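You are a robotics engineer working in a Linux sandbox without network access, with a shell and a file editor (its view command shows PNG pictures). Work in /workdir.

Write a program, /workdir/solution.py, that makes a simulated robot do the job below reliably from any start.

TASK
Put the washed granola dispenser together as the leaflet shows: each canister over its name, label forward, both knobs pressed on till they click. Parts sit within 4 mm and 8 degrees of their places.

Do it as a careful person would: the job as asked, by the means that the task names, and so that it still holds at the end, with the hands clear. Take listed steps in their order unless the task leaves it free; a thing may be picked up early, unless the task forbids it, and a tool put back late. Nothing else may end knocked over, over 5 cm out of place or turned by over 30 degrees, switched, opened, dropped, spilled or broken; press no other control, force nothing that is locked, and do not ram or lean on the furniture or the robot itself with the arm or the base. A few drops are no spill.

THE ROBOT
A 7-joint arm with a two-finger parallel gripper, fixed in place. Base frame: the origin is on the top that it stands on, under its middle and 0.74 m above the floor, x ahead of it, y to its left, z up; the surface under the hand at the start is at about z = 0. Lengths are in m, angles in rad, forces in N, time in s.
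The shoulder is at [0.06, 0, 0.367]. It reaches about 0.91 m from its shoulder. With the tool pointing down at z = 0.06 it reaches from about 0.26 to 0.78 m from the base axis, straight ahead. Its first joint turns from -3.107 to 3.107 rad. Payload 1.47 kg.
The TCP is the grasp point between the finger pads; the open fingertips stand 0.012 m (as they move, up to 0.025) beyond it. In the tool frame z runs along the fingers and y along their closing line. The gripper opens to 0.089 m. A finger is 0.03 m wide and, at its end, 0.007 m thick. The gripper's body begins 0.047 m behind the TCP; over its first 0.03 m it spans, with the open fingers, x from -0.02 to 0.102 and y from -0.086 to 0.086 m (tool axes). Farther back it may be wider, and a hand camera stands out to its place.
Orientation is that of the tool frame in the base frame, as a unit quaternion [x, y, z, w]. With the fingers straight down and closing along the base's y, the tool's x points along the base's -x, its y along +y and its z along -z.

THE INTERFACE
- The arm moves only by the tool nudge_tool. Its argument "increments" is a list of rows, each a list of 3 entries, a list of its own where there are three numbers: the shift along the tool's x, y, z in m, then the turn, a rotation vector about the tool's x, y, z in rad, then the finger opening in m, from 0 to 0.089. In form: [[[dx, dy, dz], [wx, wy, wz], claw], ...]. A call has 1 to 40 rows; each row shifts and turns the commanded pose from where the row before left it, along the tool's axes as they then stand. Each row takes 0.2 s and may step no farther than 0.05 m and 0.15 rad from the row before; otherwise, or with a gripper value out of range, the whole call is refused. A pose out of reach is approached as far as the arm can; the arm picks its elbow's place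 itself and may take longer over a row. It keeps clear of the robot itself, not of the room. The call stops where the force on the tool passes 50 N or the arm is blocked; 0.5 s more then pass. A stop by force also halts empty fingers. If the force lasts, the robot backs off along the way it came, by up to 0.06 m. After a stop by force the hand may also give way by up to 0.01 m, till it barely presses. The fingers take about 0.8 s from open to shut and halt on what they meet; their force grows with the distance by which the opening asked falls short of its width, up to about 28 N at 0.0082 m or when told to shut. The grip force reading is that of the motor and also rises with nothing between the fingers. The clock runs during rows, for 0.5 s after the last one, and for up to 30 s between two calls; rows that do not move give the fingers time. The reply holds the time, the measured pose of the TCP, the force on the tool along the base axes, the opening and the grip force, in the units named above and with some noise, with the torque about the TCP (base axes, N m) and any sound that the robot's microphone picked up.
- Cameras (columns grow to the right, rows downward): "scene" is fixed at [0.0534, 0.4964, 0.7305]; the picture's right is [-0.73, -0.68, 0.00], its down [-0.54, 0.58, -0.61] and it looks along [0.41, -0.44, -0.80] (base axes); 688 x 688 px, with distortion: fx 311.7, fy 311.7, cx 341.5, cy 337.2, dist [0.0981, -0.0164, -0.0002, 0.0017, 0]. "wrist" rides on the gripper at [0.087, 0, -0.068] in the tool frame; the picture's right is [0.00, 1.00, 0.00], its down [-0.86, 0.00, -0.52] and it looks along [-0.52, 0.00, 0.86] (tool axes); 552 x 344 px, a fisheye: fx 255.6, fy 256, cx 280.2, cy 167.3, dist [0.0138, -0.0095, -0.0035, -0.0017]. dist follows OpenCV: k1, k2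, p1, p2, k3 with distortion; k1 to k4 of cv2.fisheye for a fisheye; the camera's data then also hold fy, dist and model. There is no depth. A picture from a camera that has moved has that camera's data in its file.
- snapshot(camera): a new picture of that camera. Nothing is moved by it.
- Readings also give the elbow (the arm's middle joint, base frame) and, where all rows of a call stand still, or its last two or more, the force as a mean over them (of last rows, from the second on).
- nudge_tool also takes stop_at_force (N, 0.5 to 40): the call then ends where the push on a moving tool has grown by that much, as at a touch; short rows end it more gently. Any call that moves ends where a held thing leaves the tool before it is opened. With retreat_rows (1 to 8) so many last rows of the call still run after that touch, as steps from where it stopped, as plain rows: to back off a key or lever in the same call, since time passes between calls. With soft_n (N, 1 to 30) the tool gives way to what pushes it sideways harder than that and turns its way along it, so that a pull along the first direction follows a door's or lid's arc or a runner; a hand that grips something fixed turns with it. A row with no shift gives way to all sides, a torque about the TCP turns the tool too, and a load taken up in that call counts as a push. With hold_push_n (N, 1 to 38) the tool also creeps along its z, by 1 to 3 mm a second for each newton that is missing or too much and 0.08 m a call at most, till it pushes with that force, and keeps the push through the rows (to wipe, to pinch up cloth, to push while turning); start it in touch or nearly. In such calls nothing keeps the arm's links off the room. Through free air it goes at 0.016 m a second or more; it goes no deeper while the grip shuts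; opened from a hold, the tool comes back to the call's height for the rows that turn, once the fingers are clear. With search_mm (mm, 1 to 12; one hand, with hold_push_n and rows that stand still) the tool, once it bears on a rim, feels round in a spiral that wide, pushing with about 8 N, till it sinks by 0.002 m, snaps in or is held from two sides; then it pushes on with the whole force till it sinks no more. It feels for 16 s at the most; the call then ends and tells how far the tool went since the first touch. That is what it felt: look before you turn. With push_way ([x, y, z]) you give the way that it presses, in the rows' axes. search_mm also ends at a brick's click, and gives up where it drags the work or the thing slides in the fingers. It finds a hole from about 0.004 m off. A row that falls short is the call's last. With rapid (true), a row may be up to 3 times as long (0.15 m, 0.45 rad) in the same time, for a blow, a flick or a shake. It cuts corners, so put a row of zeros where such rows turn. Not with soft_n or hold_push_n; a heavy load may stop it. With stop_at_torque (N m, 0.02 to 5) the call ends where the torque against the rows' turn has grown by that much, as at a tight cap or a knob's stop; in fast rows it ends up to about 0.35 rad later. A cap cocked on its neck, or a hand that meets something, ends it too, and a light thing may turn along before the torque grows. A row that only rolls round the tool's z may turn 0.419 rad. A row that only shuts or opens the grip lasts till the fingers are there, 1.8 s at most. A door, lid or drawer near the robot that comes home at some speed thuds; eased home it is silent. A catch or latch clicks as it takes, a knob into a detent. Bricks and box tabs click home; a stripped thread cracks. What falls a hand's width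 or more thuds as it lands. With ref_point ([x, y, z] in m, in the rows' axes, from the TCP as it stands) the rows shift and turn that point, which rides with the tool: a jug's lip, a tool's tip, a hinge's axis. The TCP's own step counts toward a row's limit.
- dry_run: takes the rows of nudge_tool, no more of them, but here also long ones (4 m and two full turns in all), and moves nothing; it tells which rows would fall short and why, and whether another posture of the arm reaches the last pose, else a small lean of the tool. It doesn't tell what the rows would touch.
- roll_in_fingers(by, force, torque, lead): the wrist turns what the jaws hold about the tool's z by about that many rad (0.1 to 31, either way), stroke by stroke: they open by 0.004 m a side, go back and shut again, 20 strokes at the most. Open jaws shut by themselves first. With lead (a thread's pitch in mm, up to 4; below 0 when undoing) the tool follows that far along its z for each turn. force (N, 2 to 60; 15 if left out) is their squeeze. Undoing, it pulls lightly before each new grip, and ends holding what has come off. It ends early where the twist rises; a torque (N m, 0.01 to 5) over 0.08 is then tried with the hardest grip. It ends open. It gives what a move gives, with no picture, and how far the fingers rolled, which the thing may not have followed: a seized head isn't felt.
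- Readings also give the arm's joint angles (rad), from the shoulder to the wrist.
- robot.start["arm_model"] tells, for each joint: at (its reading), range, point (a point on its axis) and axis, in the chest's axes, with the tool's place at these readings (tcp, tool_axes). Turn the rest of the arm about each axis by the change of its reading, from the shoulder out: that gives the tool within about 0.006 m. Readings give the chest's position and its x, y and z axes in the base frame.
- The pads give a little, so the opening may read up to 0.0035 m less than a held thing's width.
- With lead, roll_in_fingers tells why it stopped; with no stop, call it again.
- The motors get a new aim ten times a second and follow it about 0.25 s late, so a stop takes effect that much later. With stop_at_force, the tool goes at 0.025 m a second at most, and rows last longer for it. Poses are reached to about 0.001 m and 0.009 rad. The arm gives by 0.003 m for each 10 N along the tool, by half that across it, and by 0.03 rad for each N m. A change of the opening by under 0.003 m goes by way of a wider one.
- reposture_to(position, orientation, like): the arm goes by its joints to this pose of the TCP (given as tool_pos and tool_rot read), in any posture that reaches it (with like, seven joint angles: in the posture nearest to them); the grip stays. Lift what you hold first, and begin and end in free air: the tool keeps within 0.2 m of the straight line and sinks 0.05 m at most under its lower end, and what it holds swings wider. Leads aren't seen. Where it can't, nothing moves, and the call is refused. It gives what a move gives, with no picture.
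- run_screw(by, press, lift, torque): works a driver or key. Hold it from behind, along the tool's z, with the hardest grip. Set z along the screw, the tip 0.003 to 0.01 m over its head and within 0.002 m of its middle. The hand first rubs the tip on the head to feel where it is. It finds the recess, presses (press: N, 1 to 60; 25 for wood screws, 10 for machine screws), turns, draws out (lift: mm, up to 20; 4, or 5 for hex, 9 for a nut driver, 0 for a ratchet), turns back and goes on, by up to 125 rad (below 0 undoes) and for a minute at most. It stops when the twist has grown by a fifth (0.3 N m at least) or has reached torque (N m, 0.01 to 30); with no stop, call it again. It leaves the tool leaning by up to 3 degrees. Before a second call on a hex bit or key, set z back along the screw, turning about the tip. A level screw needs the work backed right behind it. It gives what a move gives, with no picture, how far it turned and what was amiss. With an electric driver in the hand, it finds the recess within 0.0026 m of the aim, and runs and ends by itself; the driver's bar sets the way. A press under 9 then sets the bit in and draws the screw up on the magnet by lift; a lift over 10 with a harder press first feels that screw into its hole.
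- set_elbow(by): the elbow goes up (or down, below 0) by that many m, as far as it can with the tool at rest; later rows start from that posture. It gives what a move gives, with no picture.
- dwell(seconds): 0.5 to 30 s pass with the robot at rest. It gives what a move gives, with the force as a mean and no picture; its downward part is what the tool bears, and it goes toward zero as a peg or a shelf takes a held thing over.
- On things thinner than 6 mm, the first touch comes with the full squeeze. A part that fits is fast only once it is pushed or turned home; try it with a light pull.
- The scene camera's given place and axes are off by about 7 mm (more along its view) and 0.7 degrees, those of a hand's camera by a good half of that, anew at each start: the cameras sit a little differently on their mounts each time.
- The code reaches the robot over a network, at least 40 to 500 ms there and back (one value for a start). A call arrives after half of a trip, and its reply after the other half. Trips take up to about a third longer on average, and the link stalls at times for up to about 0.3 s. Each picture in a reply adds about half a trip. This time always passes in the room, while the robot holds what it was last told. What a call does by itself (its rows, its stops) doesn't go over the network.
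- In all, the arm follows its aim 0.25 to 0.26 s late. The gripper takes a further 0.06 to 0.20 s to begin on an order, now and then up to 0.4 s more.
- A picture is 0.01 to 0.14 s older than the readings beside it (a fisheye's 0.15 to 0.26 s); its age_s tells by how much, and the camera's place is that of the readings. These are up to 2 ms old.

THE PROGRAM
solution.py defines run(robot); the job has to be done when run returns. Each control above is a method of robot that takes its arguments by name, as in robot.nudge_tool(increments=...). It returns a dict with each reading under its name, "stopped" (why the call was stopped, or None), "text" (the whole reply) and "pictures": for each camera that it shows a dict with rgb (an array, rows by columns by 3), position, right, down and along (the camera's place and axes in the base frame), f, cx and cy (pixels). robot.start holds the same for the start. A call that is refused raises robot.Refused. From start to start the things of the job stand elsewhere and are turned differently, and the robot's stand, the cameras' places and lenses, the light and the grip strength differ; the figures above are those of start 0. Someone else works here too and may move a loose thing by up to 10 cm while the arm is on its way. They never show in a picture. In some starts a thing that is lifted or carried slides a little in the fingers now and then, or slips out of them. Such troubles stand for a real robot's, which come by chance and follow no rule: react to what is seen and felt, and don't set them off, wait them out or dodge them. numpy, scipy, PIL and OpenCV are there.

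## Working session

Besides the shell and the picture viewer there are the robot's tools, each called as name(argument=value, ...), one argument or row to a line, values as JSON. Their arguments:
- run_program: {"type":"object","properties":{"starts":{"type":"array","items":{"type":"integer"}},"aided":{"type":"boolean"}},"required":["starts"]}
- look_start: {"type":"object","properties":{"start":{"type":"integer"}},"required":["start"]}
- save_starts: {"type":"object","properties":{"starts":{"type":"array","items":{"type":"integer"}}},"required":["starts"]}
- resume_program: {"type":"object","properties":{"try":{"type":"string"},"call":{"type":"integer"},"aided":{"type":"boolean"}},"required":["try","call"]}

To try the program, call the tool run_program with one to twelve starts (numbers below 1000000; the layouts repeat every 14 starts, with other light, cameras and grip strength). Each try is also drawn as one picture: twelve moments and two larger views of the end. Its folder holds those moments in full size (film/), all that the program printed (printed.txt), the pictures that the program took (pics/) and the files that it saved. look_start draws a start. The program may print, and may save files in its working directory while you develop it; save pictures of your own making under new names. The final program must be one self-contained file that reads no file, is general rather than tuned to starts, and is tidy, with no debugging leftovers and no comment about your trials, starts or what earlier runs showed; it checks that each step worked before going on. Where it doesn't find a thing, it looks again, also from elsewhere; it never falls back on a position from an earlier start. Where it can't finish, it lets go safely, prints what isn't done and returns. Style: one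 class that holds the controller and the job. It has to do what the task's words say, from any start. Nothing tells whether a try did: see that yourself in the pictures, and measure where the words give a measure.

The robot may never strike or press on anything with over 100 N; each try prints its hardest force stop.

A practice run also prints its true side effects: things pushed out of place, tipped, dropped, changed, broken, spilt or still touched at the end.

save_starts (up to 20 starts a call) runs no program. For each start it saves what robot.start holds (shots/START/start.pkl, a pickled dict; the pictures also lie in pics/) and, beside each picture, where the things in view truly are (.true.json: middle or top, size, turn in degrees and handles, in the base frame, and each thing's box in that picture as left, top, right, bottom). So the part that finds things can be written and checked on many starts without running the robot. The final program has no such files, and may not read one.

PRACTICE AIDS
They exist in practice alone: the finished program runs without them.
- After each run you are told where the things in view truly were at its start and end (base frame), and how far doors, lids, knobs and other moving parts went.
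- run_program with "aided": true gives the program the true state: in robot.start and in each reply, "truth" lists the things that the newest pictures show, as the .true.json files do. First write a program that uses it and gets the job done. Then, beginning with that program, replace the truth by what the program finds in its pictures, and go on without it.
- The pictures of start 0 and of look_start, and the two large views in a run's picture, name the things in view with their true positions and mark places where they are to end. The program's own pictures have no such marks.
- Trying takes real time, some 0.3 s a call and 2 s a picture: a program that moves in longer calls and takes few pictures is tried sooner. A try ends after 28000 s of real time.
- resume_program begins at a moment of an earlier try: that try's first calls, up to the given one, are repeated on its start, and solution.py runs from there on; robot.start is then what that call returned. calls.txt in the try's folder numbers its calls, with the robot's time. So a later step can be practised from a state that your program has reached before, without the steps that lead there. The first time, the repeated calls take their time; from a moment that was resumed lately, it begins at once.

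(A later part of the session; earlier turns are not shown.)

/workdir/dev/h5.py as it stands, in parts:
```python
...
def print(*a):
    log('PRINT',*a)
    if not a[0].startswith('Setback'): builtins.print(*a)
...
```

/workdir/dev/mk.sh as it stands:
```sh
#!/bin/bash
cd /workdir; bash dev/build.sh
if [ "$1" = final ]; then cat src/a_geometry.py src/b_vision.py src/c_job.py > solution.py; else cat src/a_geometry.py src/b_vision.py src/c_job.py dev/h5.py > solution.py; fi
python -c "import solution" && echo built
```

```bash
cd /workdir/dev; sleep 20; tail -1 k1.txt | cut -c1-220; pgrep -f kin.py; cd ..; bash dev/mk.sh final; cp solution.py dev/final_a.py; cat > dev/ck.py <<'EOF'
# measures the end state of runs from the "truly" lines pasted in runs/*/ (if present)
import sys,glob,os
for d in sorted(glob.glob('/workdir/runs/%s_*'%sys.argv[1])): print(d,os.listdir(d)[:12])
EOF
python dev/ck.py 035 | cut -c1-400; ls runs/030_start84 | grep -v pkl
```

```text
5  sp1.0/0 ho3.4/7>put spA8.3/40>put sp1.2/7 ho0.4/0 ho0.6/7 wh1.4/15 whC3.3/34 kn2.3/48 kn4.2/31 caC0.7/0 caC0.8/0 li0.3/7 liC0.7/15 {'The dispenser is put together.': 1} bad 1 37s
13302
built
/workdir/runs/035_start79 ['p044_sweep_table.pkl', 'calls2.txt', 's0269.pkl', 'log.txt', 'p042_check_find.pkl', 'film', 'p053_sweep_table.pkl', 'p057_search_dispenser.pkl', 'p026_inspect.pkl', 'p017_sweep_table.pkl', 'p028_inspect.pkl', 'p041_check_find.pkl']
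calls.txt
calls2.txt
film
film.png
log.txt
pics
printed.txt
solution.py
```

```bash
cd /workdir/dev; for i in $(seq 40); do pgrep -f kin.py >/dev/null || break; sleep 5; done; tail -1 k1.txt | cut -c1-500
```

```text
6  sp0.8/0 sp1.0/7 ho0.5/7 ca2.9/0>put ho1.7/15 wh1.4/15 wh1.5/15 kn2.4/47 ca5.7/0>put kn1.8/48 liB3.9/24>put ca0.7/0 ca0.7/0 liB0.3/7 li1.4/24 {'The dispenser is put together.': 1} bad 1 83s
```

run_program(
  starts=[92,93,94,95,96,97,98,99,100,101,102,103],
  aided=false,
)

```text
start 92: the program ran to its end; ended at 857 s after 492 calls; force stops 0; side effects: none; picture: runs/036_start92/film.png
truly, at the start (base frame, m): black spout middle [0.23, -0.192, 0.019], turned -39.0 degrees; wheel housing middle [0.189, -0.059, 0.025], turned -45.0 degrees; paddle wheel middle [0.1, -0.18, 0.02], turned -55.0 degrees; granola canister middle [0.526, -0.003, 0.068], turned -67.0 degrees; canister lid middle [0.206, 0.091, 0.016], turned -106.0 degrees; black spout middle [0.358, -0.337, 0.019], turned 29.0 degrees; wheel housing middle [0.556, -0.371, 0.025], turned -6.0 degrees; paddle wheel middle [0.394, -0.456, 0.02], turned -56.0 degrees; muesli canister middle [0.75, -0.415, 0.068], turned -9.0 degrees; canister lid middle [0.658, -0.551, 0.016], turned -74.0 degrees; ribbed knob middle [0.153, -0.226, 0.011], turned -175.0 degrees; ribbed knob middle [0.512, -0.517, 0.011], turned -175.0 degrees; dispenser stand middle [0.404, -0.161, 0.08], turned -45.0 degrees
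truly, at the end (base frame, m): wheel housing middle [0.353, -0.112, 0.15], turned -46.0 degrees; paddle wheel middle [0.345, -0.119, 0.15], turned -46.0 degrees; granola canister middle [0.353, -0.112, 0.231], turned -46.0 degrees; canister lid middle [0.453, -0.213, 0.307], turned -135.0 degrees; wheel housing middle [0.454, -0.213, 0.15], turned 135.0 degrees; paddle wheel middle [0.447, -0.221, 0.15], turned -45.0 degrees; muesli canister middle [0.454, -0.213, 0.231], turned -45.0 degrees; canister lid middle [0.353, -0.111, 0.307], turned -136.0 degrees; ribbed knob middle [0.32, -0.143, 0.15], turned -46.0 degrees; ribbed knob middle [0.422, -0.246, 0.15], turned 135.0 degrees; dispenser stand middle [0.404, -0.161, 0.08], turned -45.0 degrees
The dispenser is put together.

start 93: the program ran to its end; ended at 1039 s after 594 calls; force stops 0; side effects: none; picture: runs/036_start93/film.png
truly, at the start (base frame, m): black spout middle [0.364, 0.313, 0.019], turned 144.0 degrees; wheel housing middle [0.299, -0.012, 0.025], turned 78.0 degrees; paddle wheel middle [0.185, -0.038, 0.02], turned 15.0 degrees; granola canister middle [0.242, 0.271, 0.068], turned 1.0 degrees; canister lid middle [0.181, 0.116, 0.016], turned 82.0 degrees; black spout middle [0.591, -0.083, 0.019], turned 108.0 degrees; wheel housing middle [0.763, -0.076, 0.025], turned -142.0 degrees; paddle wheel middle [0.675, -0.002, 0.02], turned -2.0 degrees; muesli canister middle [0.679, 0.185, 0.068], turned 85.0 degrees; canister lid middle [0.878, 0.184, 0.016], turned 131.0 degrees; ribbed knob middle [0.415, -0.008, 0.011], turned -150.0 degrees; ribbed knob middle [0.512, -0.063, 0.011], turned 26.0 degrees; dispenser stand middle [0.45, 0.121, 0.08],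 turned 0.0 degrees
truly, at the end (base frame, m): wheel housing middle [0.379, 0.12, 0.15], turned 180.0 degrees; paddle wheel middle [0.379, 0.11, 0.15], turned 0.0 degrees; granola canister middle [0.379, 0.121, 0.231], turned 0.0 degrees; canister lid middle [0.38, 0.121, 0.307], turned 90.0 degrees; wheel housing middle [0.521, 0.12, 0.15], turned 0.0 degrees; paddle wheel middle [0.522, 0.11, 0.15], turned 0.0 degrees; muesli canister middle [0.521, 0.121, 0.231], turned -1.0 degrees; canister lid middle [0.52, 0.121, 0.307], turned -91.0 degrees; ribbed knob middle [0.379, 0.074, 0.15], turned 0.0 degrees; ribbed knob middle [0.522, 0.075, 0.15], turned 0.0 degrees; dispenser stand middle [0.45, 0.121, 0.08], turned 0.0 degrees
The dispenser is put together.

start 94: the program ran to its end; ended at 979 s after 536 calls; force stops 0; side effects: none; picture: runs/036_start94/film.png
truly, at the start (base frame, m): black spout middle [0.556, -0.158, 0.019], turned -89.0 degrees; wheel housing middle [0.438, -0.06, 0.025], turned 86.0 degrees; paddle wheel middle [0.262, -0.091, 0.02], turned -7.0 degrees; granola canister middle [0.249, 0.138, 0.068], turned 30.0 degrees; canister lid middle [0.457, 0.254, 0.016], turned 60.0 degrees; black spout middle [0.435, -0.156, 0.019], turned 178.0 degrees; wheel housing middle [0.734, 0.035, 0.025], turned 64.0 degrees; paddle wheel middle [0.73, -0.102, 0.02], turned -17.0 degrees; muesli canister middle [0.735, 0.155, 0.068], turned 0.0 degrees; canister lid middle [0.876, -0.003, 0.016], turned 46.0 degrees; ribbed knob middle [0.331, -0.056, 0.011], turned 129.0 degrees; ribbed knob middle [0.839, -0.155, 0.011], turned -33.0 degrees
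truly, at the end (base frame, m): wheel housing middle [0.572, 0.07, 0.15], turned -180.0 degrees; paddle wheel middle [0.428, 0.06, 0.15], turned 0.0 degrees; granola canister middle [0.428, 0.07, 0.231], turned 0.0 degrees; canister lid middle [0.572, 0.071, 0.307], turned -90.0 degrees; wheel housing middle [0.428, 0.07, 0.15], turned 180.0 degrees; paddle wheel middle [0.572, 0.06, 0.15], turned 0.0 degrees; muesli canister middle [0.572, 0.07, 0.231], turned 0.0 degrees; canister lid middle [0.428, 0.071, 0.307], turned 180.0 degrees; ribbed knob middle [0.428, 0.025, 0.15], turned 0.0 degrees; ribbed knob middle [0.572, 0.025, 0.15], turned -180.0 degrees; dispenser stand middle [0.5, 0.071, 0.08], turned 0.0 degrees
The dispenser is put together.

start 95: the program ran to its end; ended at 866 s after 497 calls; force stops 0; side effects: none; picture: runs/036_start95/film.png
truly, at the start (base frame, m): black spout middle [0.465, 0.03, 0.019], turned -138.0 degrees; wheel housing middle [0.163, 0.077, 0.025], turned 104.0 degrees; paddle wheel middle [0.195, -0.021, 0.02], turned -28.0 degrees; granola canister middle [0.184, 0.365, 0.068], turned 30.0 degrees; black spout middle [0.696, 0.022, 0.019], turned 96.0 degrees; wheel housing middle [0.466, 0.347, 0.025], turned -2.0 degrees; paddle wheel middle [0.593, -0.027, 0.02], turned -7.0 degrees; muesli canister middle [0.659, 0.153, 0.068], turned 169.0 degrees; canister lid middle [0.826, 0.081, 0.016], turned -76.0 degrees; ribbed knob middle [0.282, -0.018, 0.011], turned 99.0 degrees; ribbed knob middle [0.414, -0.054, 0.011], turned 35.0 degrees; dispenser stand middle [0.4, 0.171, 0.08], turned 0.0 degrees
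truly, at the end (base frame, m): wheel housing middle [0.328, 0.17, 0.15], turned -180.0 degrees; paddle wheel middle [0.328, 0.16, 0.15], turned 0.0 degrees; granola canister middle [0.329, 0.171, 0.231], turned 1.0 degrees; canister lid middle [0.329, 0.171, 0.307], turned 1.0 degrees; wheel housing middle [0.471, 0.17, 0.15], turned 180.0 degrees; paddle wheel middle [0.472, 0.16, 0.15], turned -1.0 degrees; muesli canister middle [0.471, 0.169, 0.231], turned 0.0 degrees; canister lid middle [0.47, 0.169, 0.307], turned -90.0 degrees; ribbed knob middle [0.328, 0.125, 0.15], turned -180.0 degrees; ribbed knob middle [0.471, 0.124, 0.15], turned 179.0 degrees; dispenser stand middle [0.4, 0.171, 0.08], turned 0.0 degrees
The dispenser is put together.

start 96: the program ran to its end; ended at 1073 s after 517 calls; force stops 0; side effects: none; picture: runs/036_start96/film.png
truly, at the start (base frame, m): black spout middle [0.349, -0.036, 0.019], turned 27.0 degrees; wheel housing middle [0.178, 0.128, 0.025], turned 138.0 degrees; paddle wheel middle [0.224, -0.015, 0.02], turned -7.0 degrees; granola canister middle [0.304, 0.364, 0.068], turned -129.0 degrees; canister lid middle [0.129, 0.27, 0.016], turned 63.0 degrees; black spout middle [0.474, -0.031, 0.019], turned -9.0 degrees; wheel housing middle [0.813, 0.16, 0.025], turned 158.0 degrees; paddle wheel middle [0.641, 0.0, 0.02], turned -2.0 degrees; muesli canister middle [0.642, 0.177, 0.068], turned 158.0 degrees; canister lid middle [0.775, -0.014, 0.016], turned 17.0 degrees; ribbed knob middle [0.163, 0.048, 0.011], turned 93.0 degrees; ribbed knob middle [0.466, 0.046, 0.011], turned 130.0 degrees; dispenser stand middle [0.4, 0.171, 0.08], turned 0.0 degrees; leaflet middle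 [0.695, 0.411, 0.133], turned 1.0 degrees
truly, at the end (base frame, m): wheel housing middle [0.328, 0.17, 0.15], turned -180.0 degrees; paddle wheel middle [0.327, 0.16, 0.15], turned 0.0 degrees; granola canister middle [0.328, 0.171, 0.231], turned 0.0 degrees; canister lid middle [0.327, 0.171, 0.307], turned 0.0 degrees; wheel housing middle [0.472, 0.17, 0.15], turned 0.0 degrees; paddle wheel middle [0.472, 0.16, 0.15], turned 0.0 degrees; muesli canister middle [0.472, 0.171, 0.231], turned 1.0 degrees; canister lid middle [0.473, 0.17, 0.307], turned -179.0 degrees; ribbed knob middle [0.327, 0.125, 0.15], turned -180.0 degrees; ribbed knob middle [0.472, 0.125, 0.15], turned 0.0 degrees; dispenser stand middle [0.4, 0.171, 0.08], turned 0.0 degrees
The dispenser is put together.

start 97: the program ran to its end; ended at 1125 s after 523 calls; force stops 0; side effects: none; picture: runs/036_start97/film.png
truly, at the start (base frame, m): black spout middle [0.526, -0.074, 0.019], turned 125.0 degrees; wheel housing middle [0.367, -0.076, 0.025], turned -129.0 degrees; paddle wheel middle [0.267, -0.11, 0.02], turned -6.0 degrees; granola canister middle [0.25, 0.187, 0.068], turned -170.0 degrees; canister lid middle [0.226, 0.03, 0.016], turned 27.0 degrees; black spout middle [0.595, -0.169, 0.019], turned -154.0 degrees; wheel housing middle [0.575, 0.289, 0.025], turned 1.0 degrees; paddle wheel middle [0.738, -0.078, 0.02], turned -9.0 degrees; muesli canister middle [0.44, 0.29, 0.068], turned 178.0 degrees; canister lid middle [0.865, -0.049, 0.016], turned 169.0 degrees; ribbed knob middle [0.382, -0.168, 0.011], turned -20.0 degrees; ribbed knob middle [0.615, -0.067, 0.011], turned -74.0 degrees; dispenser stand middle [0.5, 0.071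, 0.08], turned 0.0 degrees
truly, at the end (base frame, m): wheel housing middle [0.572, 0.071, 0.15], turned 0.0 degrees; paddle wheel middle [0.428, 0.06, 0.15], turned -1.0 degrees; granola canister middle [0.427, 0.07, 0.231], turned -1.0 degrees; canister lid middle [0.427, 0.071, 0.307], turned 89.0 degrees; wheel housing middle [0.428, 0.07, 0.15], turned -1.0 degrees; paddle wheel middle [0.572, 0.06, 0.15], turned 0.0 degrees; muesli canister middle [0.572, 0.071, 0.231], turned 0.0 degrees; canister lid middle [0.573, 0.07, 0.307], turned -180.0 degrees; ribbed knob middle [0.427, 0.025, 0.15], turned 179.0 degrees; ribbed knob middle [0.572, 0.025, 0.15], turned -180.0 degrees; dispenser stand middle [0.5, 0.071, 0.08], turned 0.0 degrees
The dispenser is put together.

start 98: the program ran to its end; ended at 933 s after 491 calls; force stops 0; side effects: none; picture: runs/036_start98/film.png
truly, at the start (base frame, m): black spout middle [0.553, 0.07, 0.019], turned -20.0 degrees; wheel housing middle [0.645, -0.355, 0.025], turned -48.0 degrees; paddle wheel middle [0.687, 0.029, 0.02], turned -159.0 degrees; granola canister middle [0.805, -0.269, 0.068], turned -82.0 degrees; canister lid middle [0.826, -0.099, 0.016], turned -86.0 degrees; black spout middle [0.444, 0.057, 0.019], turned -126.0 degrees; wheel housing middle [0.5, -0.249, 0.025], turned -91.0 degrees; paddle wheel middle [0.342, 0.068, 0.02], turned -157.0 degrees; muesli canister middle [0.319, -0.198, 0.068], turned 172.0 degrees; canister lid middle [0.162, -0.19, 0.016], turned 41.0 degrees; ribbed knob middle [0.766, 0.101, 0.011], turned 111.0 degrees; ribbed knob middle [0.216, 0.111, 0.011], turned -124.0 degrees; dispenser stand middle [0.55, -0.121, 0.08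], turned -180.0 degrees; leaflet middle [0.142, -0.395, 0.133], turned -174.0 degrees
truly, at the end (base frame, m): wheel housing middle [0.623, -0.12, 0.15], turned 0.0 degrees; paddle wheel middle [0.623, -0.11, 0.15], turned -179.0 degrees; granola canister middle [0.623, -0.12, 0.231], turned -179.0 degrees; canister lid middle [0.479, -0.121, 0.307], turned 91.0 degrees; wheel housing middle [0.479, -0.12, 0.15], turned 0.0 degrees; paddle wheel middle [0.479, -0.11, 0.15], turned -180.0 degrees; muesli canister middle [0.479, -0.121, 0.231], turned -179.0 degrees; canister lid middle [0.623, -0.12, 0.307], turned 91.0 degrees; ribbed knob middle [0.623, -0.075, 0.15], turned -179.0 degrees; ribbed knob middle [0.478, -0.075, 0.15], turned -180.0 degrees; dispenser stand middle [0.55, -0.121, 0.08], turned -180.0 degrees
The dispenser is put together.

start 99: the program ran to its end; ended at 1062 s after 604 calls; force stops 0; side effects: none; picture: runs/036_start99/film.png
truly, at the start (base frame, m): black spout middle [0.036, -0.454, 0.019], turned -157.0 degrees; wheel housing middle [0.028, -0.243, 0.025], turned -32.0 degrees; paddle wheel middle [0.003, -0.35, 0.02], turned -45.0 degrees; granola canister middle [0.271, -0.138, 0.068], turned -113.0 degrees; canister lid middle [0.124, -0.192, 0.016], turned -43.0 degrees; black spout middle [0.185, -0.529, 0.019], turned 108.0 degrees; wheel housing middle [0.407, -0.637, 0.025], turned 13.0 degrees; paddle wheel middle [0.249, -0.587, 0.02], turned -41.0 degrees; muesli canister middle [0.463, -0.499, 0.068], turned -21.0 degrees; canister lid middle [0.611, -0.63, 0.016], turned -142.0 degrees; ribbed knob middle [-0.083, -0.199, 0.011], turned 113.0 degrees; ribbed knob middle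 [0.258, -0.679, 0.011], turned 178.0 degrees
truly, at the end (base frame, m): wheel housing middle [0.211, -0.324, 0.15], turned -45.0 degrees; paddle wheel middle [0.204, -0.331, 0.15], turned -46.0 degrees; granola canister middle [0.212, -0.324, 0.231], turned -45.0 degrees; canister lid middle [0.213, -0.323, 0.307], turned 45.0 degrees; wheel housing middle [0.313, -0.425, 0.15], turned 135.0 degrees; paddle wheel middle [0.306, -0.433, 0.15], turned -44.0 degrees; muesli canister middle [0.313, -0.424, 0.231], turned -45.0 degrees; canister lid middle [0.314, -0.424, 0.307], turned -45.0 degrees; ribbed knob middle [0.179, -0.356, 0.15], turned -46.0 degrees; ribbed knob middle [0.281, -0.458, 0.15], turned -44.0 degrees; dispenser stand middle [0.263, -0.374, 0.08], turned -45.0 degrees
Setback: the spout is not where it was.
The dispenser is put together.

start 100: the program ran to its end; ended at 1043 s after 488 calls; force stops 0; side effects: none; picture: runs/036_start100/film.png
truly, at the start (base frame, m): black spout middle [0.475, 0.02, 0.019], turned 137.0 degrees; wheel housing middle [0.696, -0.233, 0.025], turned -82.0 degrees; paddle wheel middle [0.72, -0.026, 0.02], turned 172.0 degrees; granola canister middle [0.704, -0.4, 0.068], turned 134.0 degrees; canister lid middle [0.825, -0.157, 0.016], turned -145.0 degrees; black spout middle [0.631, -0.03, 0.019], turned -57.0 degrees; wheel housing middle [0.081, -0.176, 0.025], turned 5.0 degrees; paddle wheel middle [0.38, -0.004, 0.02], turned 179.0 degrees; muesli canister middle [0.264, -0.251, 0.068], turned 180.0 degrees; canister lid middle [0.203, -0.121, 0.016], turned -91.0 degrees; ribbed knob middle [0.551, -0.045, 0.011], turned 90.0 degrees; ribbed knob middle [0.191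, -0.009, 0.011], turned -131.0 degrees; dispenser stand middle [0.5, -0.171, 0.08], turned -180.0 degrees; leaflet middle [0.103, -0.425, 0.133], turned -180.0 degrees
truly, at the end (base frame, m): wheel housing middle [0.571, -0.17, 0.15], turned -180.0 degrees; paddle wheel middle [0.572, -0.16, 0.15], turned 179.0 degrees; granola canister middle [0.571, -0.17, 0.231], turned 180.0 degrees; canister lid middle [0.428, -0.17, 0.307], turned 0.0 degrees; wheel housing middle [0.427, -0.17, 0.15], turned 0.0 degrees; paddle wheel middle [0.427, -0.16, 0.15], turned 180.0 degrees; muesli canister middle [0.427, -0.171, 0.231], turned -180.0 degrees; canister lid middle [0.571, -0.171, 0.307], turned -90.0 degrees; ribbed knob middle [0.572, -0.125, 0.15], turned 179.0 degrees; ribbed knob middle [0.427, -0.125, 0.15], turned 180.0 degrees; dispenser stand middle [0.5, -0.171, 0.08], turned -180.0 degrees
The dispenser is put together.

start 101: the program ran to its end; ended at 890 s after 493 calls; force stops 0; side effects: none; picture: runs/036_start101/film.png
truly, at the start (base frame, m): black spout middle [0.616, -0.097, 0.019], turned -113.0 degrees; wheel housing middle [0.369, -0.118, 0.025], turned -10.0 degrees; paddle wheel middle [0.279, -0.074, 0.02], turned 0.0 degrees; granola canister middle [0.375, 0.235, 0.068], turned -7.0 degrees; canister lid middle [0.237, 0.08, 0.016], turned 18.0 degrees; black spout middle [0.622, 0.204, 0.019], turned 119.0 degrees; wheel housing middle [0.483, -0.055, 0.025], turned 7.0 degrees; paddle wheel middle [0.695, -0.045, 0.02], turned -1.0 degrees; muesli canister middle [0.779, 0.152, 0.068], turned -10.0 degrees; canister lid middle [0.861, -0.084, 0.016], turned 140.0 degrees; ribbed knob middle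 [0.503, -0.136, 0.011], turned -93.0 degrees; ribbed knob middle [0.707, 0.043, 0.011], turned 165.0 degrees; dispenser stand middle [0.5, 0.071, 0.08], turned 0.0 degrees
truly, at the end (base frame, m): wheel housing middle [0.429, 0.07, 0.15], turned 180.0 degrees; paddle wheel middle [0.428, 0.06, 0.15], turned -1.0 degrees; granola canister middle [0.429, 0.07, 0.231], turned 0.0 degrees; canister lid middle [0.572, 0.071, 0.307], turned 0.0 degrees; wheel housing middle [0.572, 0.07, 0.15], turned 180.0 degrees; paddle wheel middle [0.572, 0.06, 0.15], turned 0.0 degrees; muesli canister middle [0.571, 0.07, 0.231], turned 0.0 degrees; canister lid middle [0.428, 0.07, 0.307], turned -90.0 degrees; ribbed knob middle [0.572, 0.025, 0.15], turned 180.0 degrees; ribbed knob middle [0.428, 0.025, 0.15], turned -1.0 degrees; dispenser stand middle [0.5, 0.071, 0.08], turned 0.0 degrees
The dispenser is put together.

start 102: the program ran to its end; ended at 1455 s after 699 calls; force stops 0; side effects: none; picture: runs/036_start102/film.png
truly, at the start (base frame, m): black spout middle [0.494, -0.277, 0.019], turned 1.0 degrees; wheel housing middle [0.187, -0.136, 0.025], turned 12.0 degrees; paddle wheel middle [0.316, -0.289, 0.02], turned -3.0 degrees; granola canister middle [0.321, 0.022, 0.068], turned -91.0 degrees; canister lid middle [0.064, -0.251, 0.016], turned 27.0 degrees; black spout middle [0.789, -0.229, 0.019], turned -116.0 degrees; wheel housing middle [0.504, 0.042, 0.025], turned -35.0 degrees; paddle wheel middle [0.649, -0.277, 0.02], turned 11.0 degrees; muesli canister middle [0.648, -0.044, 0.068], turned 138.0 degrees; canister lid middle [0.86, -0.097, 0.016], turned 12.0 degrees; ribbed knob middle [0.248, -0.285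, 0.011], turned 141.0 degrees; ribbed knob middle [0.416, -0.274, 0.011], turned 138.0 degrees; dispenser stand middle [0.4, -0.129, 0.08], turned 0.0 degrees
truly, at the end (base frame, m): wheel housing middle [0.328, -0.13, 0.15], turned 0.0 degrees; paddle wheel middle [0.328, -0.14, 0.15], turned -1.0 degrees; granola canister middle [0.329, -0.129, 0.231], turned 0.0 degrees; canister lid middle [0.329, -0.128, 0.307], turned 90.0 degrees; wheel housing middle [0.473, -0.13, 0.15], turned -180.0 degrees; paddle wheel middle [0.473, -0.14, 0.15], turned -1.0 degrees; muesli canister middle [0.472, -0.13, 0.231], turned 0.0 degrees; canister lid middle [0.471, -0.129, 0.307], turned 90.0 degrees; ribbed knob middle [0.472, -0.175, 0.15], turned 179.0 degrees; ribbed knob middle [0.327, -0.175, 0.15], turned -1.0 degrees; dispenser stand middle [0.4, -0.129, 0.08], turned 0.0 degrees
Setback: the housing is not where it was.
Setback: the knob slipped out of the fingers.
Setback: the canister slipped out of the fingers.
The dispenser is put together.

start 103: the program ran to its end; ended at 1039 s after 573 calls; force stops 0; side effects: none; picture: runs/036_start103/film.png
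truly, at the start (base frame, m): black spout middle [0.481, 0.018, 0.019], turned -75.0 degrees; wheel housing middle [0.617, -0.073, 0.025], turned 76.0 degrees; paddle wheel middle [0.563, 0.06, 0.02], turned 175.0 degrees; granola canister middle [0.62, -0.33, 0.068], turned -159.0 degrees; canister lid middle [0.77, -0.122, 0.016], turned 157.0 degrees; black spout middle [0.177, -0.128, 0.019], turned 71.0 degrees; wheel housing middle [0.181, -0.259, 0.025], turned 69.0 degrees; paddle wheel middle [0.238, 0.022, 0.02], turned -146.0 degrees; muesli canister middle [0.414, -0.326, 0.068], turned -8.0 degrees; canister lid middle [0.031, -0.231, 0.016], turned -23.0 degrees; ribbed knob middle [0.388, 0.054, 0.011], turned 133.0 degrees; ribbed knob middle [0.164, -0.015, 0.011], turned -177.0 degrees; dispenser stand middle [0.4, -0.171, 0.08], turned -180.0 degrees; leaflet middle [0.027, -0.438, 0.133], turned -178.0 degrees
truly, at the end (base frame, m): wheel housing middle [0.472, -0.17, 0.15], turned 1.0 degrees; paddle wheel middle [0.471, -0.159, 0.15], turned -179.0 degrees; granola canister middle [0.472, -0.17, 0.231], turned -179.0 degrees; canister lid middle [0.327, -0.172, 0.307], turned -90.0 degrees; wheel housing middle [0.328, -0.17, 0.15], turned -180.0 degrees; paddle wheel middle [0.328, -0.16, 0.15], turned -180.0 degrees; muesli canister middle [0.327, -0.171, 0.231], turned -180.0 degrees; canister lid middle [0.472, -0.17, 0.307], turned 91.0 degrees; ribbed knob middle [0.47, -0.124, 0.15], turned 1.0 degrees; ribbed knob middle [0.328, -0.125, 0.15], turned -180.0 degrees; dispenser stand middle [0.4, -0.171, 0.08], turned -180.0 degrees
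Setback: the lid is not where it was.
The dispenser is put together.
```

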